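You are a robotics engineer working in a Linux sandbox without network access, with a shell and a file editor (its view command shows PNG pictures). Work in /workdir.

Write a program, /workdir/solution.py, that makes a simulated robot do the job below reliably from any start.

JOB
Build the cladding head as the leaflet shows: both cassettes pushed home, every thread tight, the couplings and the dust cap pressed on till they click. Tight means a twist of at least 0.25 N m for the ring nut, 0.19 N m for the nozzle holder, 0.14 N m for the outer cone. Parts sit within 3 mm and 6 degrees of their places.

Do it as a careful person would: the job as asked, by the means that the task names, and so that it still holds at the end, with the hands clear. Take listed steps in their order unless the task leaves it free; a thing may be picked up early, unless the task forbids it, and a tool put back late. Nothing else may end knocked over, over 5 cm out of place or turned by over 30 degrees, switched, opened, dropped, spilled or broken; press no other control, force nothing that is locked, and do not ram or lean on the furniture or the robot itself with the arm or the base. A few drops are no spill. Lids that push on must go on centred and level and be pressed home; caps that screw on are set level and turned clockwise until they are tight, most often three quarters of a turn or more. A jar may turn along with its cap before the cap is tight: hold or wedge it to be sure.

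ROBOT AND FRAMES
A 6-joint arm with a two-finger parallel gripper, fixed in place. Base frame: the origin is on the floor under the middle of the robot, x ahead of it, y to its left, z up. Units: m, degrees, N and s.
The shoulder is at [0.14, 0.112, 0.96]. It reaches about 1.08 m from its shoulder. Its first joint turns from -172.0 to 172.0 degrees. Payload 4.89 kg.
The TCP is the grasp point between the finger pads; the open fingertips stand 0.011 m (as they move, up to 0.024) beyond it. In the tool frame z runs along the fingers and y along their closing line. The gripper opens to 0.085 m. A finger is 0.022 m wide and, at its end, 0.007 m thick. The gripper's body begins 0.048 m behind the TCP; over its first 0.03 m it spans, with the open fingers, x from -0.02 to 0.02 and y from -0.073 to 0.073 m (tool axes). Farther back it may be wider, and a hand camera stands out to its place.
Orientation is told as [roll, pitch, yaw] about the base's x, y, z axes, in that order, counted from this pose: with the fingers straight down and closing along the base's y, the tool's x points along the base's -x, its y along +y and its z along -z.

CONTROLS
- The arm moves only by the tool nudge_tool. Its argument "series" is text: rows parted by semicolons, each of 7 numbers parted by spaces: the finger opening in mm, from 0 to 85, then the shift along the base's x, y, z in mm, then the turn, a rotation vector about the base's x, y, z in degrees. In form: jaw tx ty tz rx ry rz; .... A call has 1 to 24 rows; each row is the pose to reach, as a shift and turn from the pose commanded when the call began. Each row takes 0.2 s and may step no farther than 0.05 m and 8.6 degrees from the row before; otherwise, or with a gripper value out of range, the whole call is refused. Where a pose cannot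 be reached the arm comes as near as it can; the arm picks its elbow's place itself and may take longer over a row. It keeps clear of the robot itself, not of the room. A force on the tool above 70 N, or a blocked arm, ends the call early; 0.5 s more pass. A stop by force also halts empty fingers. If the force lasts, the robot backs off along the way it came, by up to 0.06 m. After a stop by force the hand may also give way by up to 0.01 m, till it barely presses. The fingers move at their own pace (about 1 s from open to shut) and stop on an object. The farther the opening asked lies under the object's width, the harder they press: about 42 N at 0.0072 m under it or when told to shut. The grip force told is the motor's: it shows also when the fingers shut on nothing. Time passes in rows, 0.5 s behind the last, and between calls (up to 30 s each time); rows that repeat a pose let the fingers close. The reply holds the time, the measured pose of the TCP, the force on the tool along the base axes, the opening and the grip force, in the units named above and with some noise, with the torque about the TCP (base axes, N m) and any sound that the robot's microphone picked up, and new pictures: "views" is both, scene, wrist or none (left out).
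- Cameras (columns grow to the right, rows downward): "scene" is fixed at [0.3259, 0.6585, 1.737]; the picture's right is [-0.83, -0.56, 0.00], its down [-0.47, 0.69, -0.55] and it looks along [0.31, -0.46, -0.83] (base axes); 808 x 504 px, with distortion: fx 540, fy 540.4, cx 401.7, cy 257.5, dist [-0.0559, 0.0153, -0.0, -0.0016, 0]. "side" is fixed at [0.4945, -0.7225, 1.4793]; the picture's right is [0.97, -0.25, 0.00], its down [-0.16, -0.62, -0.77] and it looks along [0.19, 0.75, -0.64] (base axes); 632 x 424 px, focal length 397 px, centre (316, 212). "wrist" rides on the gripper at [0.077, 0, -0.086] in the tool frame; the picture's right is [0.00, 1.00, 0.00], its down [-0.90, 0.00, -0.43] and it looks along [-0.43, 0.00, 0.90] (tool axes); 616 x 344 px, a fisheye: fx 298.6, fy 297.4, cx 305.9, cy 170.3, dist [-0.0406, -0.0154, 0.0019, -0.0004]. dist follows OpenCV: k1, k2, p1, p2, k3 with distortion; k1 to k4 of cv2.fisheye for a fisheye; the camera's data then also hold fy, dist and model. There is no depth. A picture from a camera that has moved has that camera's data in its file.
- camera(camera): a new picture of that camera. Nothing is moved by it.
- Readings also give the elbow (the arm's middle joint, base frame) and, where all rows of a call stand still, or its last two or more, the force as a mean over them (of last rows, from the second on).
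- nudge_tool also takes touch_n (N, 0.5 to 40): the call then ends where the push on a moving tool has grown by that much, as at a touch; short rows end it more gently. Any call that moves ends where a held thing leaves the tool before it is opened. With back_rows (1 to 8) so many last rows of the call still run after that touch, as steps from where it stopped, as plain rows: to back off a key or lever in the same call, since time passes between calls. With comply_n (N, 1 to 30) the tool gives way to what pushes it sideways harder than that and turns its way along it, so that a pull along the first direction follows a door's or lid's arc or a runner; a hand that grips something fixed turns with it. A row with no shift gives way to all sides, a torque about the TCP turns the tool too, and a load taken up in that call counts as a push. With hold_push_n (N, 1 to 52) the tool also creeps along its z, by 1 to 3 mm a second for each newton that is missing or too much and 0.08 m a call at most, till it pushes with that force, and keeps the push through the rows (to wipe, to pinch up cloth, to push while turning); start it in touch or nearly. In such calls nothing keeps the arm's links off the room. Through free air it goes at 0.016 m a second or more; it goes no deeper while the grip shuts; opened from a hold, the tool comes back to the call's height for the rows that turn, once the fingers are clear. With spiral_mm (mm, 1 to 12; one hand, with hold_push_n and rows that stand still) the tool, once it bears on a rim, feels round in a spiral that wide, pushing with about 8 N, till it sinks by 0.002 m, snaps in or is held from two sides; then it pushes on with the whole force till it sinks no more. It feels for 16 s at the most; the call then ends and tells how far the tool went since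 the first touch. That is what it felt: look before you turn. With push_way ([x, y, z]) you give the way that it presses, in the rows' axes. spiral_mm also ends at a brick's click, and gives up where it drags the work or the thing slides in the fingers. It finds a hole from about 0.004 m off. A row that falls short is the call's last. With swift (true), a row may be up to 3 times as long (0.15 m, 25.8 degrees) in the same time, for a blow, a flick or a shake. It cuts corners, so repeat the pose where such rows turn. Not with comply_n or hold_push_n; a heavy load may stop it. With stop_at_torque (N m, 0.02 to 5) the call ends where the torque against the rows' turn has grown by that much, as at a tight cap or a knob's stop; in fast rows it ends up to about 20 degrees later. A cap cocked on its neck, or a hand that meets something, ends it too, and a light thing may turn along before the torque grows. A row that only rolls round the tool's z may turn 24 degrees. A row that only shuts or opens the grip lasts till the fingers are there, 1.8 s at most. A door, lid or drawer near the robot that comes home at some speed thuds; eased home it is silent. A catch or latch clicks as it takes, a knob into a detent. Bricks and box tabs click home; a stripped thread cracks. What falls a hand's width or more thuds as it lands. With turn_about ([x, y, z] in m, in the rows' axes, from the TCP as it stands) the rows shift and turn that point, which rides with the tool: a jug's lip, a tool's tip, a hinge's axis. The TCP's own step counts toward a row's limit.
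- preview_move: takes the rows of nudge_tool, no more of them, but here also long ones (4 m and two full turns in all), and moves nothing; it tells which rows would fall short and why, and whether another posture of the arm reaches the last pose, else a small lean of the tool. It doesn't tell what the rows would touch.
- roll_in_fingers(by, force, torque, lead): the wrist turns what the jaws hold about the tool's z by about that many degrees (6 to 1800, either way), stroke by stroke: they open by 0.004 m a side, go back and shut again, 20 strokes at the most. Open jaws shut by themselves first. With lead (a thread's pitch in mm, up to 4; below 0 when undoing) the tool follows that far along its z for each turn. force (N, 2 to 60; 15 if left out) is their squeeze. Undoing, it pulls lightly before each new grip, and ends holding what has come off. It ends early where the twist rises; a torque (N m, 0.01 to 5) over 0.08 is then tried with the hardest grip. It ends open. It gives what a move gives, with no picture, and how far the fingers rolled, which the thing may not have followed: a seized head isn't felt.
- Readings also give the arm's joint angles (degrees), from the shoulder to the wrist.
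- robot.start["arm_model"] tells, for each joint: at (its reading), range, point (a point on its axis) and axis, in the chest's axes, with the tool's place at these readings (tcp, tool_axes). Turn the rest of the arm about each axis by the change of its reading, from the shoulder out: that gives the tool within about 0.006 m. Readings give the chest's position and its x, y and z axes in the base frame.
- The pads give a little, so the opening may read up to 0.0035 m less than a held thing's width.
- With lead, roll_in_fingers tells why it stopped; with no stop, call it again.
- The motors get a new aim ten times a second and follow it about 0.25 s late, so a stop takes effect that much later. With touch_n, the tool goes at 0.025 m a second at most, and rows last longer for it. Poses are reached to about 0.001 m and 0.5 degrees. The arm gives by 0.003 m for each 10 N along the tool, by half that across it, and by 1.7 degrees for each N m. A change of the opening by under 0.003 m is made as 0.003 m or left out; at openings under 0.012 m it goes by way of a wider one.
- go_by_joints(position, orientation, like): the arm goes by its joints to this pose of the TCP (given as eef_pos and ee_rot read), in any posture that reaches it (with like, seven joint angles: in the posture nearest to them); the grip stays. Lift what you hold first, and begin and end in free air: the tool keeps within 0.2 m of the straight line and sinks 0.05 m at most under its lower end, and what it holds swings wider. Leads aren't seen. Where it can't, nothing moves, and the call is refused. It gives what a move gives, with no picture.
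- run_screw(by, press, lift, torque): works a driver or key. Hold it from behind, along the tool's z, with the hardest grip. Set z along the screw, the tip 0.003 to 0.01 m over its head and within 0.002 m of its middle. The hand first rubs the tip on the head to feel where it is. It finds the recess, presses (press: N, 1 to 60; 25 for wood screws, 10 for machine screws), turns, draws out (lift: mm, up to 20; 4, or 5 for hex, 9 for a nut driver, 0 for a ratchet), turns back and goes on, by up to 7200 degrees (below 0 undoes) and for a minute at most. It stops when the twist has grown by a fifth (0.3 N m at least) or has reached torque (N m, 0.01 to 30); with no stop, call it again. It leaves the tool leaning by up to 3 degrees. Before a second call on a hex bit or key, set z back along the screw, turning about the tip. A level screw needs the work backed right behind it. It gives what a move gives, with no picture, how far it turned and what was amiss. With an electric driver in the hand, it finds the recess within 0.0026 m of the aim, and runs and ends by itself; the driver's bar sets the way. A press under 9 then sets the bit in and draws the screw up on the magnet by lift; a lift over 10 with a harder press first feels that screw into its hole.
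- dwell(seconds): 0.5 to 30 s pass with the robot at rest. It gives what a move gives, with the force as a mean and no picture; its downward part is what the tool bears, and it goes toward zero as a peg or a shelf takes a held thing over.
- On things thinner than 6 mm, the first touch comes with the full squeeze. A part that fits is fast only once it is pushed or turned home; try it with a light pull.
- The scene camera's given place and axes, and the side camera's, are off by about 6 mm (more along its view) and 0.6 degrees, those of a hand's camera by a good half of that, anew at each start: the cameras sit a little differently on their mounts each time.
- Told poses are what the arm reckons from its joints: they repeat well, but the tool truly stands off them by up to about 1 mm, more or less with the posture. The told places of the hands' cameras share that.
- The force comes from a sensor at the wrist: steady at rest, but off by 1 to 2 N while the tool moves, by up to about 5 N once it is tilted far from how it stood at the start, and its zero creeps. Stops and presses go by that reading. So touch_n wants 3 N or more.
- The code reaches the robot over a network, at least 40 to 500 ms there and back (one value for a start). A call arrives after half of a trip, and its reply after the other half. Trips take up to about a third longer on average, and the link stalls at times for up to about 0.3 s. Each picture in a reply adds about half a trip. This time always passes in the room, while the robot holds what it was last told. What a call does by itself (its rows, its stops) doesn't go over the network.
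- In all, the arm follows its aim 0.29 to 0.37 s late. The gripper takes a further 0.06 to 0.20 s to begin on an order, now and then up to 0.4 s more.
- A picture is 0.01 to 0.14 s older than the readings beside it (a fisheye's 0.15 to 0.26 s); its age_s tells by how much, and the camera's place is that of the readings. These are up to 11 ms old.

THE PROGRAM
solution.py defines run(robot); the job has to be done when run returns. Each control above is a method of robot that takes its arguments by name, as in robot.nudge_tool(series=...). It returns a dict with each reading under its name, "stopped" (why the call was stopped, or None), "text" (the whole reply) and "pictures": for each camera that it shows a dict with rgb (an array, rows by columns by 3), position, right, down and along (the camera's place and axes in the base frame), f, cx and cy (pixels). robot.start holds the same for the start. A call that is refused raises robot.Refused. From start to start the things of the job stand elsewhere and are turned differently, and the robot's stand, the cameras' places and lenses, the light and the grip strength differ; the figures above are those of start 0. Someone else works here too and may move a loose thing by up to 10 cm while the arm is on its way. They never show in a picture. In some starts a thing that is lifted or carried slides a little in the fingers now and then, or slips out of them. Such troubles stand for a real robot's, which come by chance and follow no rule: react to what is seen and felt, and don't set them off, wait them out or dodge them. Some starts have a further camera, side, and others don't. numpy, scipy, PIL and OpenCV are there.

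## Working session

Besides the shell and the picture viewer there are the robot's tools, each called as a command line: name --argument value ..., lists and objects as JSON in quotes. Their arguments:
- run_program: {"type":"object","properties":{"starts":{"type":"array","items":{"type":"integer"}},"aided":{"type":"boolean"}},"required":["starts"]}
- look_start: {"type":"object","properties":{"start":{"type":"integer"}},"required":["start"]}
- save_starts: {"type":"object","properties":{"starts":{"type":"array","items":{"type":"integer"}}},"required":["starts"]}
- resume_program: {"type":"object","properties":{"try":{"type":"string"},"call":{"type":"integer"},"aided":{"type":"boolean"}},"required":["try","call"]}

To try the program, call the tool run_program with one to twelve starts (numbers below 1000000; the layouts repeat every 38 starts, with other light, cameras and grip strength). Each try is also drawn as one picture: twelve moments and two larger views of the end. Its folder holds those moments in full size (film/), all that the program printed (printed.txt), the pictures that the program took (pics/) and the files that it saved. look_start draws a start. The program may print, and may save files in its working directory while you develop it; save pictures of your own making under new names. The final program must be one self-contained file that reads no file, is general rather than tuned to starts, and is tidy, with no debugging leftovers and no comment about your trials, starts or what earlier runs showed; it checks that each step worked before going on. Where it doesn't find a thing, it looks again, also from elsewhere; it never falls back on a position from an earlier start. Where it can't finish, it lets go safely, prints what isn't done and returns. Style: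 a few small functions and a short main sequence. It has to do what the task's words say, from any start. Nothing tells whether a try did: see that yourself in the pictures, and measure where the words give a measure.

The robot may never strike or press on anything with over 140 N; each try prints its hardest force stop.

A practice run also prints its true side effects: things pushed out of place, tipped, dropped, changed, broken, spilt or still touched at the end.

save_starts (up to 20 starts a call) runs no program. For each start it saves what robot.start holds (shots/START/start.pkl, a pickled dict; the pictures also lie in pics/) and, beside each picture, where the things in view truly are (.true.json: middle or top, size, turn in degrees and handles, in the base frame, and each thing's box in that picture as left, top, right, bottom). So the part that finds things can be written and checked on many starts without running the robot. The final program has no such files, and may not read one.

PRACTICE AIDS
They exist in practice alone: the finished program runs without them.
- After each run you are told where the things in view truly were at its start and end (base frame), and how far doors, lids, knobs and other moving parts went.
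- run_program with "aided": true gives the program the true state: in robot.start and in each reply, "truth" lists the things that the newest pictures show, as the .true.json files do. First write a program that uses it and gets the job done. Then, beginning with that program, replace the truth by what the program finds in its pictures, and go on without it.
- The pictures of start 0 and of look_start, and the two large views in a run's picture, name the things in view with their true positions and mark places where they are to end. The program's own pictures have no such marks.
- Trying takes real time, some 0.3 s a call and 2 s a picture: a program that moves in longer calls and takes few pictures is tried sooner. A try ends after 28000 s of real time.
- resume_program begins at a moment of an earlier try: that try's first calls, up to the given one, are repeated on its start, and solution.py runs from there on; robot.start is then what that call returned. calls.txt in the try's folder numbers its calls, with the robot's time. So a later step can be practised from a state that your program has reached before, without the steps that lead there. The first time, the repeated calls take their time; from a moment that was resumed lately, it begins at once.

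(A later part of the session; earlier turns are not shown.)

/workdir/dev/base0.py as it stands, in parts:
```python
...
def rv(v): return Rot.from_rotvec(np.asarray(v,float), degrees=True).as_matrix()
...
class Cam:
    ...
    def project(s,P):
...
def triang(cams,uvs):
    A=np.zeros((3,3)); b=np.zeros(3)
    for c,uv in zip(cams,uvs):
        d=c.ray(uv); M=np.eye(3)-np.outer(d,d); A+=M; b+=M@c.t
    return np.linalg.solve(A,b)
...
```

View /workdir/v/a.png

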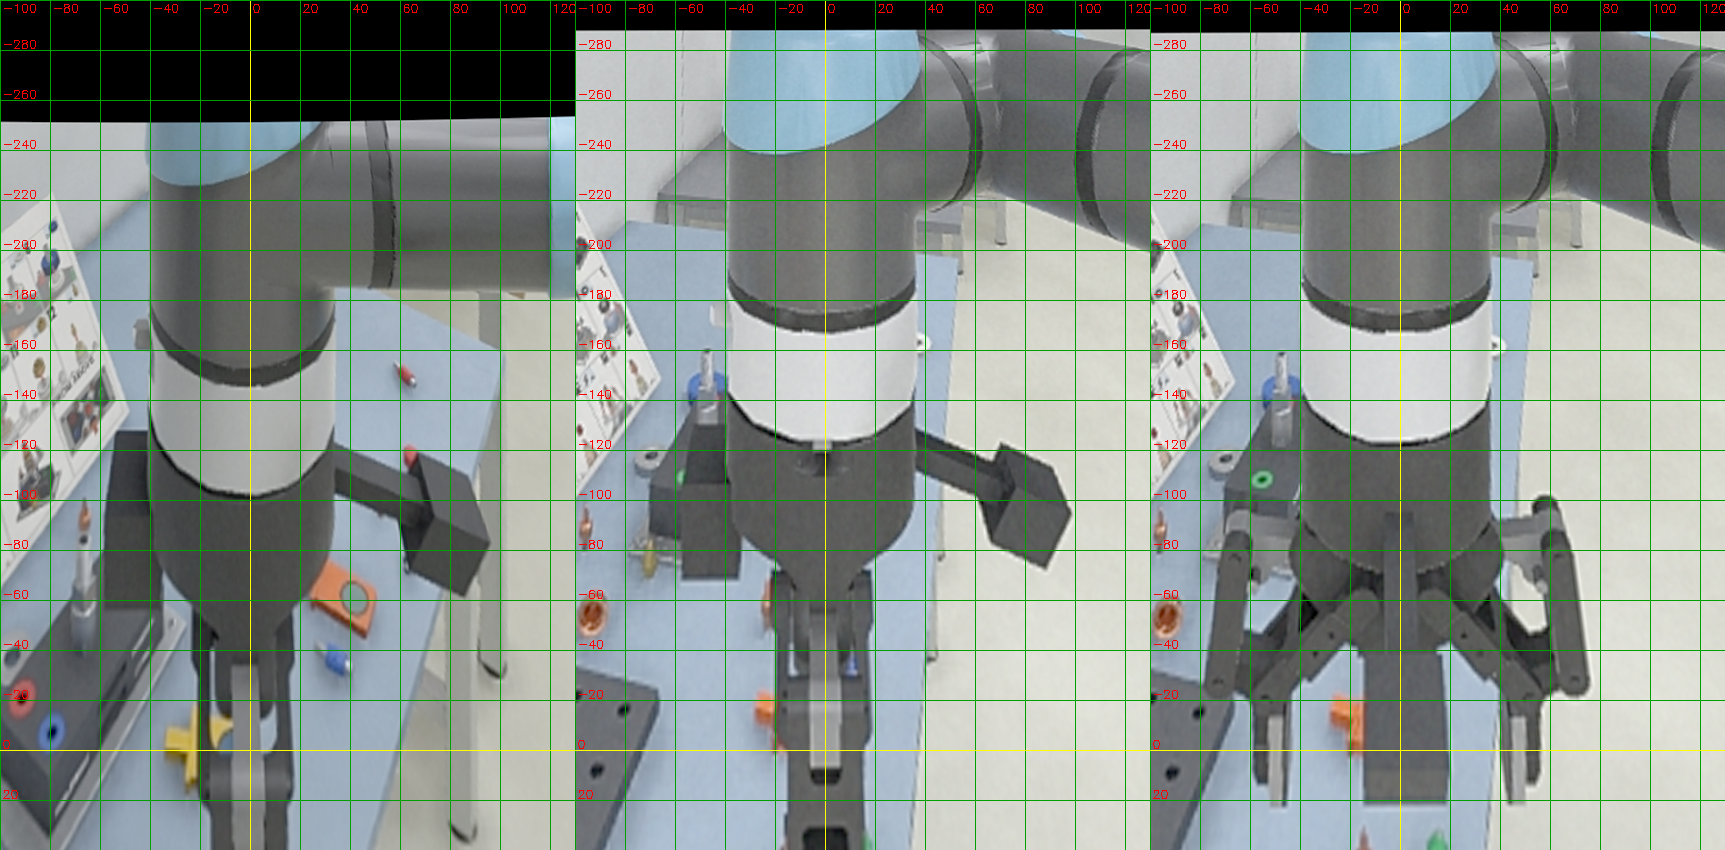

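```bash
cd /workdir; cat > /tmp/g.py <<'EOF'
import sys,json; sys.path.insert(0,'/workdir/dev')
from base0 import *
np.set_printoptions(precision=4,suppress=True,linewidth=170)
def fk(m,q):
    R=np.eye(3); t=np.zeros(3); pts=[]; ax=[]
    for i in range(7):
        a=np.array(m['axis'][i]); p=np.array(m['point'][i])
        pts.append(R@p+t); ax.append(R@a)
        Ri=rv(a*(q[i]-m['at'][i])); t=t+R@(p-Ri@p); R=R@Ri
    return R@np.array(m['tcp'])+t, R@np.array(m['tool_axes']).T, np.array(pts), np.array(ax)
for s in range(38):
    d=pickle.load(open(f'shots/{s}/start.pkl','rb')); m=d['arm_model']
    p,R,pts,ax=fk(m,[0,0,0,90,90,90,0])
    if s<2: print(p,R,pts,ax,m['range'])
    names={}
    for c in ['scene','wrist','side']:
        t=json.load(open(f'shots/{s}/pics/000_{c}.true.json'))
        for th in t['things']: names[(th['name'],tuple(th['centre']))]=th
    r=sorted([(round(float(np.hypot(c[0]-0.06,c[1])),3),n[:9]) for n,c in names])
    az=[np.degrees(np.arctan2(c[1],c[0]-0.06)) for n,c in names]
    print(s,p,r[0],r[-3:],round(min(az)),round(max(az)))
EOF
python3 /tmp/g.py
```

```text
[0.552  0.134  0.1829] [[-1.      0.0001 -0.    ]
 [ 0.0001  1.      0.    ]
 [ 0.      0.     -1.    ]] [[0.06   0.     0.    ]
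 [0.06   0.138  0.    ]
 [0.06   0.138  0.    ]
 [0.06   0.007  0.425 ]
 [0.452  0.0069 0.425 ]
 [0.452  0.134  0.425 ]
 [0.552  0.134  0.3249]] [[ 0.      0.      1.    ]
 [ 0.0001  1.      0.    ]
 [ 0.      0.      0.    ]
 [ 0.0001  1.      0.    ]
 [-0.0001 -1.      0.    ]
 [-1.      0.0001  0.    ]
 [-0.      0.     -1.    ]] [[-170.0, 170.0], [-95.0, 112.0], [0.0, 0.0], [2.0, 164.0], [-66.0, 273.0], [-170.0, 170.0], [-175.0, 175.0]]
0 [0.552  0.134  0.1829] (0.55, 'green cou') [(0.879, 'cooling j'), (0.905, 'powder je'), (0.949, 'jet carri')] -31 42
[0.552 0.134 0.183] [[-1.      0.0001 -0.    ]
 [ 0.0001  1.     -0.0001]
 [ 0.     -0.0001 -1.    ]] [[0.06   0.     0.    ]
 [0.06   0.138  0.    ]
 [0.06   0.138  0.    ]
 [0.06   0.007  0.425 ]
 [0.452  0.007  0.425 ]
 [0.452  0.1339 0.425 ]
 [0.552  0.134  0.325 ]] [[ 0.      0.      1.    ]
 [ 0.0001  1.      0.    ]
 [ 0.      0.      0.    ]
 [ 0.0001  1.      0.    ]
 [-0.0001 -1.      0.    ]
 [-1.      0.0001 -0.    ]
 [-0.     -0.0001 -1.    ]] [[-170.0, 170.0], [-95.0, 112.0], [0.0, 0.0], [2.0, 164.0], [-66.0, 273.0], [-170.0, 170.0], [-175.0, 175.0]]
1 [0.552 0.134 0.183] (0.527, 'powder je') [(0.871, 'spacer ri'), (0.894, 'blue coup'), (0.897, 'jet carri')] -60 -3
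2 [0.552  0.134  0.1829] (0.463, 'insulator') [(0.831, 'powder je'), (0.848, 'blue coup'), (0.895, 'jet carri')] -68 3
3 [0.552  0.134  0.1829] (0.427, 'cooling j') [(0.839, 'inner con'), (0.888, 'green cou'), (0.901, 'powder je')] -95 -19
4 [0.5519 0.134  0.183 ] (0.547, 'powder je') [(0.911, 'gas diffu'), (0.936, 'powder je'), (0.937, 'jet carri')] -14 53
5 [0.552 0.134 0.183] (0.634, 'inner con') [(0.912, 'powder je'), (0.953, 'spacer ri'), (1.006, 'jet carri')] -12 47
6 [0.5521 0.134  0.183 ] (0.493, 'powder je') [(0.887, 'gas diffu'), (0.887, 'jet carri'), (0.943, 'powder je')] -14 55
7 [0.5521 0.134  0.183 ] (0.478, 'green cou') [(0.838, 'cooling j'), (0.847, 'gas diffu'), (0.91, 'jet carri')] -29 49
8 [0.552  0.134  0.1829] (0.422, 'green cou') [(0.758, 'powder je'), (0.846, 'jet carri'), (0.914, 'spacer ri')] -21 55
9 [0.552  0.134  0.1829] (0.417, 'powder je') [(0.79, 'ring nut'), (0.799, 'spacer ri'), (0.849, 'jet carri')] -21 54
10 [0.552  0.134  0.1829] (0.478, 'lens cass') [(0.818, 'insulator'), (0.869, 'gas diffu'), (0.934, 'jet carri')] -14 53
11 [0.552 0.134 0.183] (0.469, 'red coupl') [(0.9, 'gas diffu'), (0.943, 'spacer ri'), (0.971, 'lens cass')] -10 54
12 [0.552  0.1341 0.1829] (0.406, 'ring nut') [(0.836, 'cooling j'), (0.881, 'jet carri'), (0.918, 'gas diffu')] -4 53
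13 [0.552  0.134  0.1831] (0.594, 'powder je') [(0.899, 'spacer ri'), (0.974, 'gas diffu'), (0.992, 'insulator')] -19 52
14 [0.5521 0.134  0.1829] (0.505, 'powder je') [(0.885, 'cooling j'), (0.935, 'jet carri'), (0.978, 'insulator')] -17 46
15 [0.552  0.134  0.1829] (0.419, 'green cou') [(0.856, 'powder je'), (0.936, 'spacer ri'), (0.958, 'jet carri')] -20 51
16 [0.552  0.134  0.1829] (0.578, 'inner con') [(0.932, 'cooling j'), (0.972, 'spacer ri'), (1.017, 'jet carri')] -14 53
17 [0.552 0.134 0.183] (0.593, 'window ca') [(0.978, 'jet carri'), (0.992, 'insulator'), (1.006, 'green cou')] -13 47
18 [0.552  0.1341 0.183 ] (0.586, 'green cou') [(0.903, 'cooling j'), (0.918, 'gas diffu'), (1.069, 'jet carri')] -12 51
19 [0.552 0.134 0.183] (0.511, 'powder je') [(0.892, 'lens cass'), (0.959, 'gas diffu'), (0.978, 'cooling j')] -11 53
20 [0.552 0.134 0.183] (0.414, 'powder je') [(0.853, 'jet carri'), (0.962, 'spacer ri'), (0.988, 'lens cass')] -25 58
21 [0.5519 0.134  0.1829] (0.587, 'red coupl') [(0.84, 'powder je'), (0.858, 'jet carri'), (0.907, 'spacer ri')] -13 44
22 [0.552  0.134  0.1829] (0.517, 'inner con') [(0.95, 'ring nut'), (0.961, 'green cou'), (1.032, 'jet carri')] -10 50
23 [0.552  0.134  0.1829] (0.513, 'blue coup') [(0.869, 'window ca'), (0.881, 'spacer ri'), (0.917, 'cooling j')] -5 52
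24 [0.5521 0.134  0.1829] (0.548, 'window ca') [(0.808, 'cooling j'), (0.867, 'powder je'), (0.939, 'jet carri')] -35 32
25 [0.552  0.1341 0.1829] (0.507, 'window ca') [(0.867, 'gas diffu'), (0.899, 'cooling j'), (1.022, 'jet carri')] -14 44
26 [0.552  0.1339 0.183 ] (0.507, 'blue coup') [(0.877, 'green cou'), (0.899, 'cooling j'), (0.986, 'jet carri')] -22 43
27 [0.552 0.134 0.183] (0.594, 'blue coup') [(0.894, 'powder je'), (0.916, 'powder je'), (0.921, 'gas diffu')] -16 41
28 [0.552  0.1339 0.183 ] (0.543, 'powder je') [(0.912, 'gas diffu'), (1.001, 'insulator'), (1.041, 'jet carri')] -20 43
29 [0.552  0.1341 0.1829] (0.469, 'powder je') [(0.878, 'spacer ri'), (0.917, 'gas diffu'), (1.028, 'jet carri')] -3 60
30 [0.552 0.134 0.183] (0.545, 'ring nut') [(0.858, 'lens cass'), (0.891, 'blue coup'), (0.957, 'jet carri')] -26 46
31 [0.5521 0.1339 0.183 ] (0.377, 'inner con') [(0.797, 'window ca'), (0.817, 'insulator'), (0.839, 'jet carri')] -4 47
32 [0.552  0.1339 0.1829] (0.497, 'cooling j') [(0.819, 'powder je'), (0.862, 'red coupl'), (0.891, 'blue coup')] -53 28
33 [0.552 0.134 0.183] (0.578, 'spacer ri') [(0.798, 'green cou'), (0.811, 'powder je'), (0.811, 'ring nut')] -2 64
34 [0.552 0.134 0.183] (0.575, 'powder je') [(0.958, 'lens cass'), (0.999, 'jet carri'), (1.0, 'cooling j')] -18 44
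35 [0.552  0.134  0.1829] (0.516, 'powder je') [(0.836, 'blue coup'), (0.852, 'gas diffu'), (0.888, 'jet carri')] -2 50
36 [0.552  0.134  0.1829] (0.508, 'powder je') [(0.838, 'lens cass'), (0.862, 'gas diffu'), (1.004, 'cooling j')] -8 47
37 [0.5521 0.1339 0.1829] (0.645, 'ring nut') [(0.926, 'jet carri'), (0.977, 'spacer ri'), (1.049, 'gas diffu')] -5 48
```

save_starts --starts '[38,42,52,76,1004]'

```text
shots/38: start.pkl, pics/000_scene.true.json, pics/000_wrist.true.json, pics/000_side.true.json
shots/42: start.pkl, pics/000_scene.true.json, pics/000_wrist.true.json, pics/000_side.true.json
shots/52: start.pkl, pics/000_scene.true.json, pics/000_wrist.true.json, pics/000_side.true.json
shots/76: start.pkl, pics/000_scene.true.json, pics/000_wrist.true.json, pics/000_side.true.json
shots/1004: start.pkl, pics/000_scene.true.json, pics/000_wrist.true.json, pics/000_side.true.json
```

```bash
cd /workdir; cat > /tmp/g.py <<'EOF'
import sys,json; sys.path.insert(0,'/workdir/dev')
from base0 import *
ims=[]
for s in (0,38,76,4,42,52):
    d=pickle.load(open(f'shots/{s}/start.pkl','rb'))
    t=json.load(open(f'shots/{s}/pics/000_scene.true.json'))
    w=d['pictures']['wrist']
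    print(s,d['eef_pos'],d['pictures']['scene']['position'],list(d['pictures']),w['f'],w['dist'],[(th['centre'],th['yaw']) for th in t['things']][:3])
    ims.append(cv2.resize(d['pictures']['scene']['rgb'][...,::-1],(606,378)))
cv2.imwrite('v/a.png',np.vstack([np.hstack(ims[i:i+3]) for i in (0,3)]))
ims=[]
for s in range(38):
    d=pickle.load(open(f'shots/{s}/start.pkl','rb'))
    ims.append(cv2.resize(d['pictures']['wrist']['rgb'][::-1,::-1,::-1],(308,172),interpolation=cv2.INTER_AREA))
ims+= [ims[0]*0]*4
cv2.imwrite('v/b.png',np.vstack([np.hstack(ims[i:i+6]) for i in range(0,42,6)]))
EOF
python3 /tmp/g.py
```

```text
0 [0.5334, -0.1734, 1.1978] [0.3259 0.6585 1.737 ] ['scene', 'wrist', 'side'] 298.6 [-0.0406 -0.0154  0.0019 -0.0004] [([0.7, 0.108, 0.747], 117.0), ([0.652, -0.073, 0.747], 95.0), ([0.611, 0.493, 0.745], 137.0)]
38 [0.5555, 0.0727, 1.1275] [ 0.4222 -0.6822  1.5126] ['scene', 'wrist', 'side'] 298.6 [-0.0406 -0.0154  0.0019 -0.0004] [([0.7, 0.108, 0.747], 117.0), ([0.652, -0.073, 0.747], 95.0), ([0.611, 0.493, 0.745], 137.0)]
76 [0.4666, -0.3271, 1.0949] [ 0.4604 -0.5914  1.6419] ['scene', 'wrist', 'side'] 298.6 [-0.0406 -0.0154  0.0019 -0.0004] [([0.7, 0.108, 0.747], 117.0), ([0.652, -0.073, 0.747], 95.0), ([0.611, 0.493, 0.745], 137.0)]
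4 [0.5098, 0.2083, 1.1072] [ 0.3258 -0.3928  1.5406] ['scene', 'wrist', 'side'] 298.6 [-0.0406 -0.0154  0.0019 -0.0004] [([0.673, 0.305, 0.747], 158.0), ([0.877, 0.118, 0.747], -4.0), ([0.659, 0.524, 0.745], 3.0)]
42 [0.3386, 0.3552, 1.1104] [ 0.5469 -0.4838  1.5091] ['scene', 'wrist', 'side'] 298.6 [-0.0406 -0.0154  0.0019 -0.0004] [([0.673, 0.305, 0.747], 158.0), ([0.877, 0.118, 0.747], -4.0), ([0.659, 0.524, 0.745], 3.0)]
52 [0.5085, 0.1907, 1.1058] [0.3847 0.7775 1.7194] ['scene', 'wrist', 'side'] 298.6 [-0.0406 -0.0154  0.0019 -0.0004] [([0.643, 0.219, 0.747], -165.0), ([0.597, 0.354, 0.747], -159.0), ([0.933, 0.441, 0.745], -168.0)]
```

View /workdir/v/a.png

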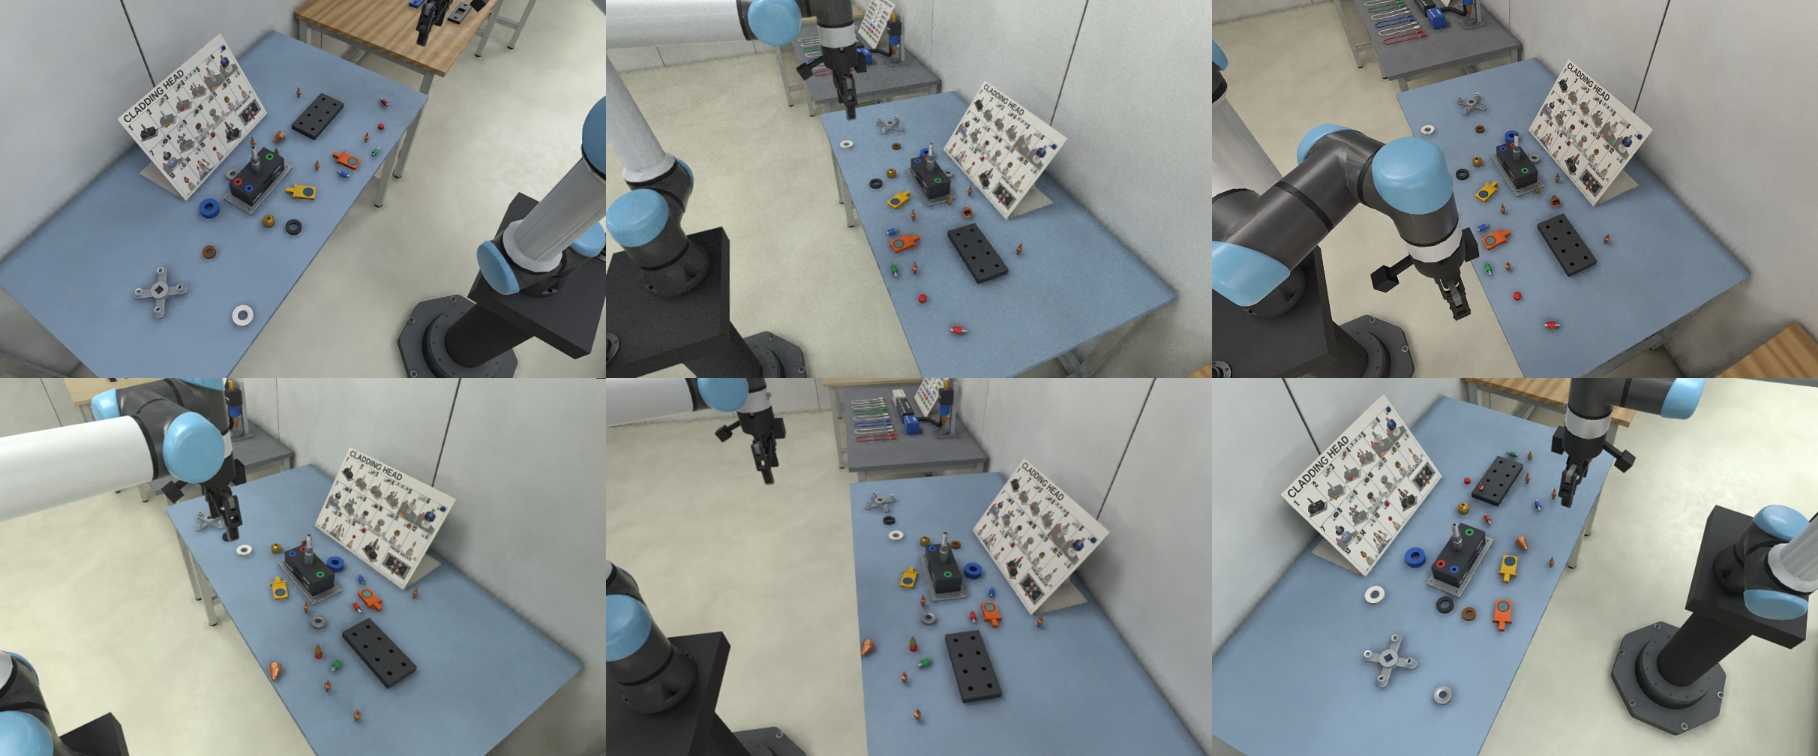

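View /workdir/v/b.png

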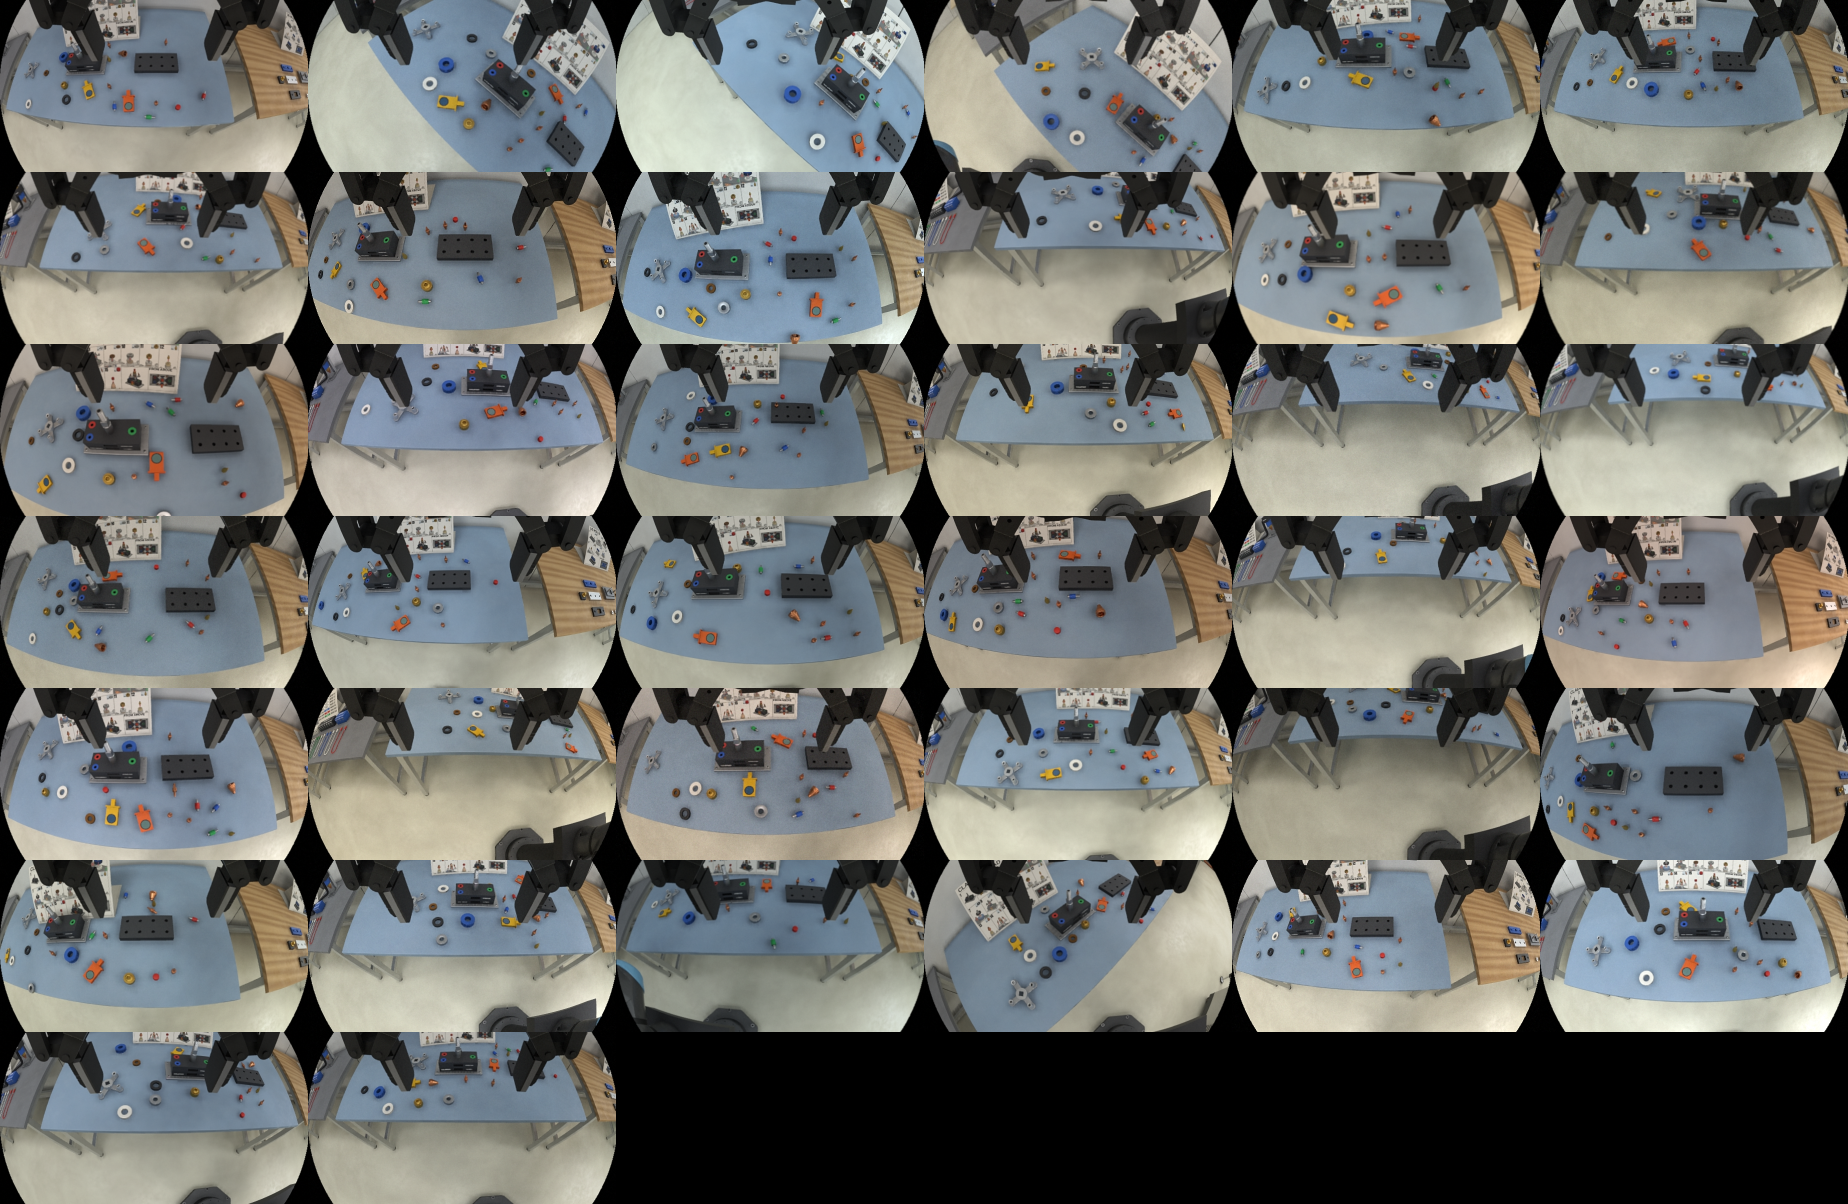

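```bash
cd /workdir; cat > dev/ba0.py <<'EOF'
import sys; sys.path.insert(0,'/workdir/dev')
from base0 import *
from scipy.optimize import least_squares
np.set_printoptions(precision=3,suppress=True,linewidth=170)
L=[l for l in pickle.load(open('/workdir/runs/005_start0/log.pkl','rb')) if l['tag'] in('body','rack')][3:]
cams=[Cam(l['pic']) for l in L]
def patch(cam,c,h=0.02,res=0.0002):
    g=np.arange(-h,h+res/2,res); X,Y=np.meshgrid(g,g); P=np.stack([c[0]+X,c[1]+Y,c[2]+0*X],-1)
    uv=cam.project(P).astype(np.float32)
    ok=(uv[...,0]>3).all()&(uv[...,0]<612).all()&(uv[...,1]>3).all()&(uv[...,1]<340).all()
    return cv2.remap(cam.rgb,uv[...,0],uv[...,1],cv2.INTER_CUBIC).astype(float),P,ok
if __name__=='__main__':
    out=[]
    for k,c,h in ((3,[0.82,0.15,0.80],0.12),(15,[0.82,-0.166,0.76],0.12)):
        im,P,ok=patch(cams[k],c,h,0.0003); out.append(im[::-1,::-1,::-1].transpose(1,0,2))
    cv2.imwrite('/workdir/v/a.png',np.hstack(out))
    for k in range(len(cams)):
        im=cams[k].rgb.astype(float); 
        res=[]
        for ch in range(3):
            s=im[...,ch]-np.delete(im,ch,2).max(2)
            n,lab,st,ce=cv2.connectedComponentsWithStats((s>45).astype(np.uint8))
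            c0=[[0.843,0.217,0.8],[0.82,0.087,0.8],[0.797,0.217,0.8]][ch]
            u=cams[k].project(c0); i=1+np.argmin(np.linalg.norm(ce[1:]-u,axis=1)); res.append(ce[i])
        L[k]['uv']=res
    for ch in range(3): print(triang(cams[:10],[l['uv'][ch] for l in L[:10]]))
EOF
python3 dev/ba0.py
```

```text
[ WARN:0@0.646] global loadsave.cpp:1063 imwrite_ Unsupported depth image for selected encoder is fallbacked to CV_8U.
Traceback (most recent call last):
  File "/workdir/dev/ba0.py", line 24, in <module>
    u=cams[k].project(c0); i=1+np.argmin(np.linalg.norm(ce[1:]-u,axis=1)); res.append(ce[i])
                               ~~~~~~~~~^^^^^^^^^^^^^^^^^^^^^^^^^^^^^^^^^
ValueError: attempt to get argmin of an empty sequence
```

View /workdir/v/a.png

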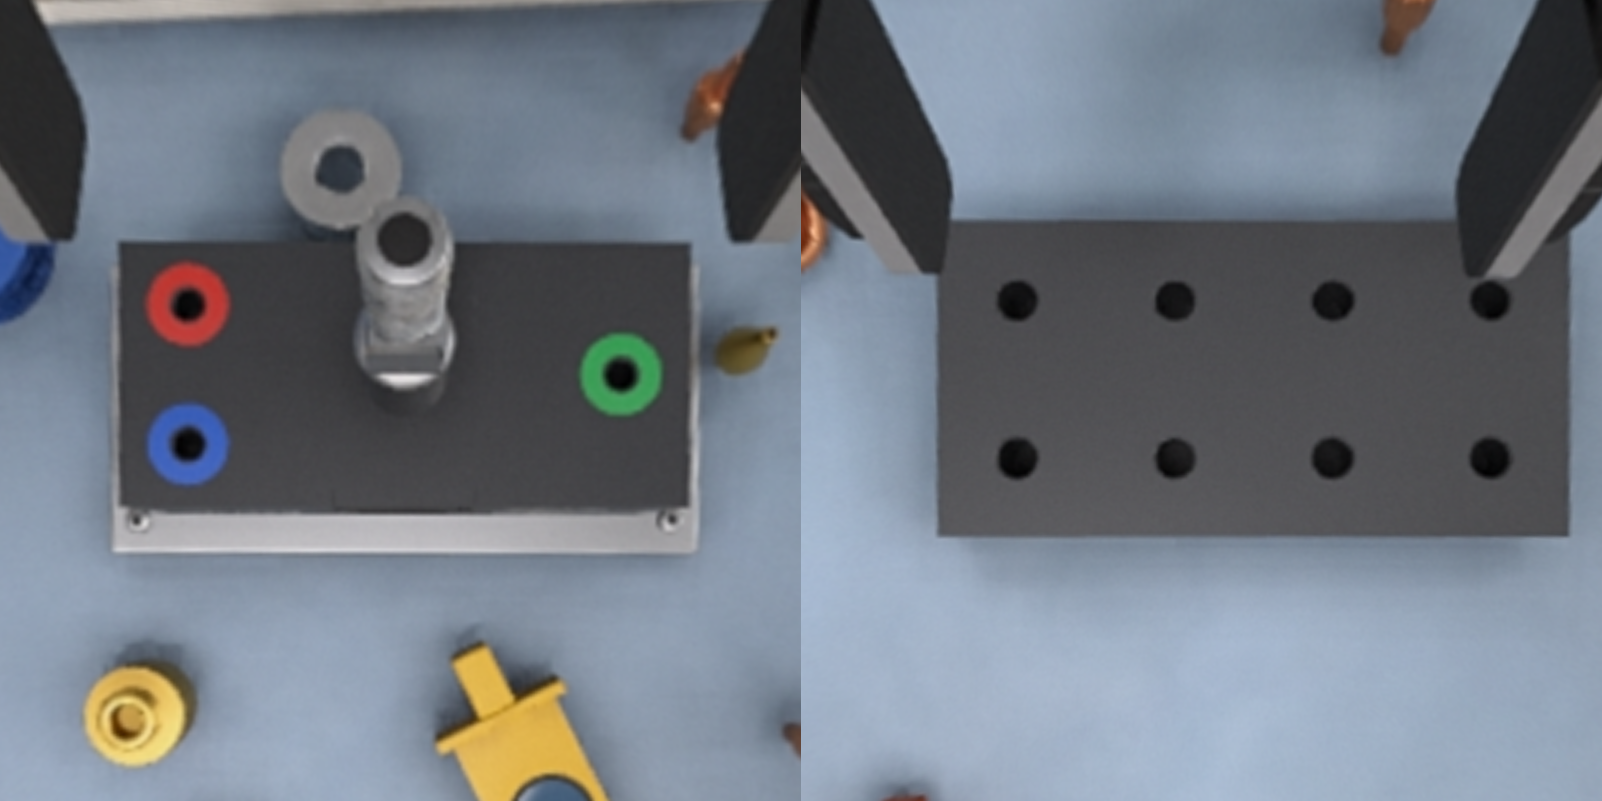

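```bash
cd /workdir; cat > dev/ba0.py <<'EOF'
import sys,copy; sys.path.insert(0,'/workdir/dev')
from base0 import *
from scipy.optimize import least_squares
from scipy.ndimage import map_coordinates, gaussian_filter1d
np.set_printoptions(precision=3,suppress=True,linewidth=170)
L=[l for l in pickle.load(open('/workdir/runs/005_start0/log.pkl','rb')) if l['tag'] in('body','rack')][3:]
cams=[Cam(l['pic']) for l in L]
def corr(c,x):
    c=copy.copy(c); c.t=c.t+c.R@x[:3]/1000; c.R=c.R@rv(x[3:6])
    if len(x)>6: c.fx+=x[6]; c.fy+=x[7]; c.cx+=x[8]; c.cy+=x[9]; c.dist=c.dist+[x[10]/100,0,0,0]
    return c
def circle(cam,c,r,f,w):
    c=np.array(c,float); a=np.linspace(0,2*np.pi,48,endpoint=False); D=np.c_[np.cos(a),np.sin(a),0*a]
    im=f(cam.rgb.astype(float))
    for it in range(4):
        s=np.linspace(-w,w,61); P=c+D[:,None]*(r+s)[None,:,None]; uv=cam.project(P)
        if uv.min()<2 or uv[...,0].max()>613 or uv[...,1].max()>341: return None
        v=map_coordinates(im,[uv[...,1],uv[...,0]],order=3); g=gaussian_filter1d(v,2,axis=1,order=1)
        e=s[g.argmax(1)]; A=np.c_[D[:,:2],a*0+1]; k=np.ones(48,bool)
        for _ in range(3):
            x=np.linalg.lstsq(A[k],e[k],rcond=None)[0]; res=e-A@x; k=np.abs(res)<max(2e-4,2.5*np.median(np.abs(res))*1.5)
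        c[:2]+=x[:2]
    if np.median(np.abs(res))>2e-4 or k.sum()<36: return None
    return c,r+x[2]
pts=[[0.849,0.215,0.8],[0.828,0.085,0.8],[0.807,0.215,0.8]]+[[x,y,0.76] for x in (0.85,0.803) for y in (-0.111,-0.158,-0.205,-0.253)]
pts=np.array(pts); X=np.zeros(6)
fs=[(lambda im,ch=ch: -(im[...,ch]-im.mean(2))) for ch in range(3)]+[lambda im: im.mean(2)]*8
from scipy.signal import fftconvolve
for rnd in range(3):
    obs=[]
    for k,c in enumerate(cams):
        c=corr(c,X)
        for j,p in enumerate(pts):
            if (j<3)!=(L[k]['tag']=='body'): continue
            p=p.copy()
            if rnd==0:
                g=np.arange(-0.02,0.0201,0.0005); A,B=np.meshgrid(g,g); P=p+np.stack([A,B,0*A],-1); uv=c.project(P)
                v=-map_coordinates(fs[j](c.rgb.astype(float)),[uv[...,1],uv[...,0]],order=1,mode='nearest')
                v=cv2.GaussianBlur(v,(0,0),18 if j<3 else 6)-(0 if j<3 else cv2.GaussianBlur(v,(0,0),12)); p=P.reshape(-1,3)[v.argmax()]
            o=circle(c,p,0.012 if j<3 else 0.006,fs[j],0.003 if j<3 else 0.002)
            if o: obs.append((k,j,c.project(o[0]),o[1]))
    def res(x,n=6):
        cs=[corr(c,x[:n]) for c in cams]; P=x[n:].reshape(-1,3)
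        return np.concatenate([cs[k].project(P[j])-uv for k,j,uv,_ in obs])
    s=least_squares(res,np.r_[X,pts.ravel()],loss='soft_l1',f_scale=0.5,x_scale='jac'); X=s.x[:6]; pts=s.x[6:].reshape(-1,3)
    print(len(obs),X,np.std(s.fun))
print(pts*1000); print([round(np.mean([o[3] for o in obs if o[1]==j])*1000,2) for j in range(11)])
R=s.fun.reshape(-1,2)
for k in range(len(cams)): 
    i=[n for n,o in enumerate(obs) if o[0]==k]
    if i: print(k,len(i),R[i].mean(0),R[i].std(0))
s=least_squares(res,np.r_[X,np.zeros(5),pts.ravel()],args=(11,),loss='soft_l1',f_scale=0.5,x_scale='jac'); print(s.x[:11],np.std(s.fun))
EOF
python3 dev/ba0.py
```

```text
57 [-0.292 -1.066  5.291 -0.066  0.081  0.21 ] 0.15563678359058045
63 [-0.277 -1.051  5.326 -0.058  0.08   0.145] 0.17538851337091146
62 [-0.281 -1.02   5.322 -0.052  0.081  0.128] 0.17456694966193978
[[ 845.348  210.624  806.708]
 [ 825.158   87.004  806.703]
 [ 805.456  210.704  806.667]
 [ 848.098 -112.706  760.954]
 [ 847.904 -158.573  761.009]
 [ 847.838 -204.33   761.021]
 [ 847.801 -250.07   760.801]
 [ 802.244 -112.59   760.871]
 [ 802.161 -158.363  760.676]
 [ 802.051 -204.174  760.834]
 [ 801.894 -250.062  760.952]]
[np.float64(11.55), np.float64(11.52), np.float64(11.52), np.float64(5.62), np.float64(5.61), np.float64(5.6), np.float64(5.63), np.float64(5.73), np.float64(5.71), np.float64(5.72), np.float64(5.64)]
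0 2 [-0.106 -0.085] [0.037 0.039]
1 3 [-0.011  0.164] [0.047 0.024]
2 1 [-0.23   0.153] [0. 0.]
3 3 [-0.06  -0.141] [0.054 0.062]
4 3 [0.096 0.151] [0.038 0.024]
5 2 [-0.175 -0.129] [0.002 0.015]
6 3 [-0.133  0.12 ] [0.089 0.056]
7 2 [0.521 0.116] [0.022 0.005]
8 2 [ 0.022 -0.133] [0.012 0.057]
9 1 [ 0.054 -0.151] [0. 0.]
10 2 [-0.113 -0.066] [0.024 0.083]
12 8 [ 0.217 -0.066] [0.146 0.093]
13 5 [-0.198  0.15 ] [0.118 0.047]
14 8 [ 0.064 -0.089] [0.081 0.107]
15 8 [-0.101  0.096] [0.216 0.075]
16 6 [-0.125 -0.06 ] [0.139 0.071]
17 3 [ 0.266 -0.07 ] [0.159 0.122]
[ -0.169  -1.138   9.695   0.144   0.785   0.11    1.859   1.664   3.725  -1.222 -11.312] 0.15568579707596517
```

```bash
cd /workdir/dev; cat > m00_head.py <<'EOF'
"""Builds the cladding head in the order of its leaflet.

Lengths are in millimetres, angles in degrees, poses are 4x4 matrices in the base frame.
"""
import itertools

import cv2
import numpy as np
from numpy.linalg import inv, norm
from scipy.ndimage import gaussian_filter1d
from scipy.spatial.transform import Rotation

X, Y, Z = np.eye(3)


class Trouble(Exception):
    """A step did not work out."""


# ---------------------------------------------------------------- geometry

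def unit(v):
    v = np.asarray(v, float)
    return v / (norm(v, axis=-1, keepdims=True) + 1e-12)


def pose(place=(0, 0, 0), axes=np.eye(3)):
    T = np.eye(4)
    T[:3, :3], T[:3, 3] = axes, place
    return T


def shift(x=0., y=0., z=0.):
    return pose((x, y, z))


def turn(vector):
    return pose(axes=Rotation.from_rotvec(np.asarray(vector, float), degrees=True).as_matrix())


def turn_of(T):
    return Rotation.from_matrix(T[:3, :3]).as_rotvec(degrees=True)


def carry(T, points):
    return np.asarray(points) @ T[:3, :3].T + T[:3, 3]


def nudged(T, step):
    """T after a small shift and turn, both in its own axes."""
    return T @ pose(step[:3]) @ turn(step[3:6])


def between(A, B, share):
    """The pose at this share of the straight way from A to B."""
    T = turn(share * turn_of(B @ inv(A))) @ A
    T[:3, 3] = A[:3, 3] + share * (B[:3, 3] - A[:3, 3])
    return T


def angle_between(a, b):
    return np.degrees(np.arccos(np.clip(unit(a) @ unit(b), -1, 1)))


def heading_of(v):
    return np.degrees(np.arctan2(v[1], v[0]))


def wrapped(angle, period=360):
    return (angle + period / 2) % period - period / 2


DOWN = turn(180 * Y)


def tool_at(place, heading, lean=0.):
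    """Tool pose with the fingers down, then leaning towards the heading, the camera behind them."""
    return pose(place) @ turn(heading * Z) @ turn(-lean * Y) @ DOWN


# ---------------------------------------------------------------- kinematics

SHOULDER = np.array([60., 0, 960])
UPPER_ARM, FOREARM, SIDESTEP, WRIST_LINK, HAND_LINK = 425., 392., 134., 100., 242.
JOINT_RANGE = np.array([[-165, 165], [-90, 107], [14, 158], [-60, 267], [22, 158], [-171, 171]])


def arm_frames(q):
    """The tool's pose and the arm's corner points at the six joint angles."""
    out, side = turn(q[0] * Z)[:3, :2].T

    def ray(angle):
        return out * np.sin(np.radians(angle)) + Z * np.cos(np.radians(angle))

    pitch = q[1] + q[2] - q[3]
    elbow = SHOULDER + UPPER_ARM * ray(q[1])
    fore = elbow + FOREARM * ray(q[1] + q[2])
    wrist = fore + SIDESTEP * side
    knuckle = wrist + WRIST_LINK * ray(pitch + 90)
    T = turn(q[0] * Z) @ turn(pitch * Y) @ turn((90 - q[4]) * X) @ DOWN @ turn(q[5] * Z)
    T[:3, 3] = knuckle + HAND_LINK * T[:3, 2]
    return T, np.array([elbow, fore, wrist, knuckle])


def joints_for(T, spare=0.):
    """Joint angles for a tool pose, elbow up; None if it is out of reach or near a joint's end."""
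    x_axis, z_axis = T[:3, 0], T[:3, 2]
    knuckle = T[:3, 3] - HAND_LINK * z_axis - SHOULDER
    span = np.hypot(*knuckle[:2])
    if span < 2 * SIDESTEP:
        return None
    base = np.arctan2(knuckle[1], knuckle[0]) - np.arcsin(SIDESTEP / span)
    out, side = np.array([np.cos(base), np.sin(base), 0]), np.array([-np.sin(base), np.cos(base), 0])
    link = unit(np.cross(z_axis, side))
    wrist = knuckle - WRIST_LINK * link
    r, z = wrist @ out, wrist[2]
    bend = (r * r + z * z - UPPER_ARM ** 2 - FOREARM ** 2) / (2 * UPPER_ARM * FOREARM)
    if abs(bend) >= 1:
        return None
    elbow = np.arccos(bend)
    upper = np.arctan2(r, z) - np.arctan2(FOREARM * np.sin(elbow), UPPER_ARM + FOREARM * bend)
    pitch = np.arctan2(-link[2], link @ out)
    roll = np.arctan2(x_axis @ np.cross(link, z_axis), -x_axis @ link)
    q = np.degrees([base, upper, elbow, upper + elbow - pitch, np.arccos(z_axis @ side), roll])
    inside = (q > JOINT_RANGE[:, 0] + spare) & (q < JOINT_RANGE[:, 1] - spare)
    return q if inside.all() else None
EOF
cat > /tmp/g.py <<'EOF'
import sys,pickle; sys.path.insert(0,'/workdir/dev')
from m00_head import *
np.set_printoptions(precision=3,suppress=True,linewidth=170)
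L=pickle.load(open('/workdir/runs/005_start0/log.pkl','rb'))+pickle.load(open('/workdir/runs/004_start0/log.pkl','rb'))
Ms=[]
for l in L[6:]:
    r=l['r']; T=pose(np.array(r['eef_pos'])*1000,Rotation.from_euler('xyz',r['ee_rot'],degrees=True).as_matrix())@DOWN
    q=np.delete(r['joint angles'],2); T2,_=arm_frames(q); q2=joints_for(T)
    p=l['pic']; C=pose(np.array(p['position'])*1000,np.array([p['right'],p['down'],p['along']]).T)
    M=inv(T)@C; Ms.append(np.r_[M[:3,3],turn_of(M)])
    if len(Ms)%5==0: print(T2[:3,3]-T[:3,3],turn_of(T2@inv(T)),None if q2 is None else q2-q,Ms[-1])
Ms=np.array(Ms); print(Ms.mean(0),Ms.std(0)); print(turn(Ms.mean(0)[3:]))
EOF
python3 /tmp/g.py
```

```text
[-0.098  0.121 -0.438] [-0.009  0.012 -0.1  ] None [ 77.398   0.738 -86.135 -19.864 -20.022  88.48 ]
[ 0.47   0.258 -0.425] [-0.03  -0.012 -0.002] None [ 77.096   1.044 -86.082 -19.837 -19.929  88.538]
[-0.365  0.193 -0.424] [0.034 0.094 0.022] [-0.003 -0.015 -0.011  0.064  0.042  0.016] [ 76.053  -1.126 -86.204 -20.034 -19.984  88.429]
[-0.05  -0.246 -0.425] [0.015 0.059 0.026] [ 0.035 -0.027  0.008  0.059  0.04   0.049] [ 77.273  -1.073 -86.508 -19.971 -20.075  88.385]
[ 0.002 -0.461  0.675] [-0.015 -0.077 -0.002] [ 0.037  0.062 -0.03  -0.045  0.016  0.035] [ 78.01    0.415 -86.389 -19.868 -20.041  88.448]
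[-0.122  0.774 -0.692] [-0.013  0.09   0.123] [-0.039 -0.057  0.057  0.09   0.025  0.082] [ 76.931  -0.819 -86.045 -20.015 -20.024  88.385]
[-0.192  0.552  0.199] [0.042 0.012 0.056] [-0.021  0.025 -0.011  0.02   0.055  0.01 ] [ 76.97   -1.379 -86.181 -20.054 -20.009  88.405]
[-0.194  0.528 -0.931] [ 0.042  0.102 -0.069] None [ 76.901  -1.531 -85.95  -20.032 -19.969  88.493]
[ 76.984  -0.423 -86.232 -19.977 -20.025  88.42 ] [0.699 1.002 0.286 0.082 0.054 0.044]
[[-0.001 -0.903 -0.431  0.   ]
 [ 1.    -0.001 -0.001  0.   ]
 [ 0.    -0.431  0.903  0.   ]
 [ 0.     0.     0.     1.   ]]
```

```bash
cd /workdir/dev; cat > m10_arm.py <<'EOF'


# ---------------------------------------------------------------- moving the arm

class Arm:
    """Sends rows to the robot and keeps its last readings."""

    def __init__(self, robot):
        self.robot, self.jaw = robot, 85.
        self.note(robot.start, moved_itself=True)

    def note(self, reply, moved_itself=False):
        axes = Rotation.from_euler("xyz", reply["ee_rot"], degrees=True).as_matrix()
        self.reply = reply
        self.pose = pose(1000 * np.array(reply["eef_pos"]), axes) @ DOWN
        self.joints = np.delete(reply["joint angles"], 2)
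        self.force = np.array(reply["wrist_force"])
        self.gap = 1000 * reply["finger_gap"]
        if moved_itself:
            self.aim = self.pose
        return reply

    def follow(self, poses, jaw=None, views="none", **options):
        """Runs through the poses; True unless something stopped the arm on the way."""
        self.jaw = self.jaw if jaw is None else float(np.clip(jaw, 0, 85))
        poses = list(poses)
        while poses:
            steps = [np.r_[T[:3, 3] - self.aim[:3, 3], turn_of(T @ inv(self.aim))] for T in poses[:24]]
            count = 1
            while count < len(steps) and norm(steps[count][3:] - steps[count - 1][3:]) < 8.5:
                count += 1
            rows = "; ".join(" ".join(f"{v:.3f}" for v in (self.jaw, *step)) for step in steps[:count])
            self.aim, poses = poses[count - 1], poses[count:]
            reply = self.robot.nudge_tool(series=rows, views="none" if poses else views, **options)
            cut_short = bool(reply["stopped"]) or "out of reach" in reply["text"]
            self.note(reply, cut_short or "hold_push_n" in options or "comply_n" in options)
            if cut_short:
                return False
        return True

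    def line(self, goal, step=40., rest=0, **options):
        """Goes straight to the goal, by rows of at most this many millimetres."""
        far = max(norm(goal[:3, 3] - self.aim[:3, 3]) / step, norm(turn_of(goal @ inv(self.aim))) / 8)
        shares = np.linspace(0, 1, int(np.ceil(far)) + 1)[1:] if far else [1.]
        return self.follow([between(self.aim, goal, s) for s in shares] + [goal] * rest, **options)

    def sweep(self, stations, rest=0, **options):
        """Goes through the joint postures, evenly in the joints."""
        return self.follow(swept_poses(stations) + [arm_frames(stations[-1])[0]] * rest, **options)

    def set_jaw(self, jaw, rest=1, **options):
        return self.follow([self.aim] * rest, jaw, **options)

    def rest(self, seconds=0.5):
        return self.note(self.robot.dwell(seconds=seconds))


def swept_poses(stations):
    """Tool poses along the joint postures, no farther apart than a row may be."""
    poses = []
    for a, b in zip(stations, stations[1:]):
        for count in itertools.count(max(1, int(np.abs(b - a).max() / 8))):
            leg = [arm_frames(a + s * (b - a))[0] for s in np.linspace(0, 1, count + 1)]
            if all(norm(B[:3, 3] - A[:3, 3]) < 44 and norm(turn_of(B @ inv(A))) < 7.6
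                   for A, B in zip(leg, leg[1:])):
                break
        poses += leg[1:]
    return poses
EOF
cat > x_common.py <<'EOF'

import pickle, time
LOG = []
np.set_printoptions(precision=2, suppress=True, linewidth=170)
def keep(arm, tag='', **kw):
    r = arm.reply
    LOG.append(dict(tag=tag, pic=r['pictures']['wrist'], r={k: v for k, v in r.items() if k != 'pictures'}, **kw))
def dump(): pickle.dump(LOG, open('log.pkl', 'wb'))
def gaze(target, heading, elev, dist):
    T = tool_at((0, 0, 0), heading, 64.5 - elev)
    T[:3, 3] = np.array(target) - T[:3, :3] @ (np.array([77, 0, -86.]) + dist * np.array([-0.431, 0, 0.902]))
    return T
EOF
cat > x1.py <<'EOF'
def run(robot):
    a = Arm(robot); t0=time.time()
    def go(T, **kw):
        q = joints_for(T)
        if q is None: return False
        st=[joints_for(a.aim)]
        for P in (a.aim, T):
            H=P.copy(); H[2,3]=max(H[2,3],930); h=joints_for(H)
            if h is None: return False
            st.append(h)
        return a.sweep(st+[q], **kw)
    go(tool_at((720,-270,790),0))
    for i in range(3): print('settle', a.pose[:3,3], a.reply['clock']); a.rest()
    for j in (85,70,55,40,25,12,0):
        a.line(tool_at((720,-270,772),0), jaw=j, rest=3, views='wrist'); keep(a,'jaw')
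        a.line(tool_at((720,-270,745),0), step=3, touch_n=4)
        print(j, a.gap, a.pose[:3,3], a.force, a.reply['stopped']); a.rest(); print('   ', a.pose[:3,3], a.force)
        p=a.pose[:3,3].copy(); a.aim=a.pose; a.line(shift(z=10)@a.aim, rest=2); print('   up10', a.pose[:3,3]-p)
    print(a.reply['text'])
    a.line(tool_at((720,-270,900),0), jaw=85)
    things=dict(red=(672,-369,748),cap=(620,-245,747),jet=(638,-178,764),green=(588,-155,748),window=(652,-73,747),blue=(630,-19,748),jet2=(707,8,764),
        lens=(700,108,747),holder=(714,248,752),spacer=(650,216,745),insul=(611,493,745),diff=(795,409,745),carrier=(822,566,755),jacket=(884,306,751),nut=(908,173,747),inner=(844,32,758),outer=(871,-19,755))
    views=dict(red=[(0,28),(66,30),(66,75)],cap=[(0,28),(90,30),(0,70)],jet=[(0,26),(60,30),(-60,65)],green=[(-4,30),(-4,70),(86,50)],window=[(0,30),(90,30),(0,75)],blue=[(96,30),(96,70)],jet2=[(0,28)],
        lens=[(27,32),(-63,32),(27,75)],holder=[(-60,28),(-100,30),(0,70)],spacer=[(0,28),(0,70)],insul=[(0,28),(90,30),(30,70)],diff=[(0,28),(30,65)],carrier=[(-4,28),(41,28),(86,30),(30,62),(0,45)],jacket=[(-90,35),(-30,60)],nut=[(-90,50),(90,50)],inner=[(90,35),(50,35)],outer=[(0,30),(60,32),(90,60),(20,62)])
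    for n,c in things.items():
        for h,e in views[n]:
            T=gaze(c,h,e,(165 if e<55 else 180)+(30 if n=='nut' else 0))
            if go(T,rest=3,views='wrist'): keep(a,n)
            else: print('skip',n,h,e,a.reply['stopped'])
    dump(); print('real',time.time()-t0, a.reply['clock'])
EOF
cat m00_head.py m10_arm.py x_common.py x1.py > ../solution.py
```

```text
(no output)
```

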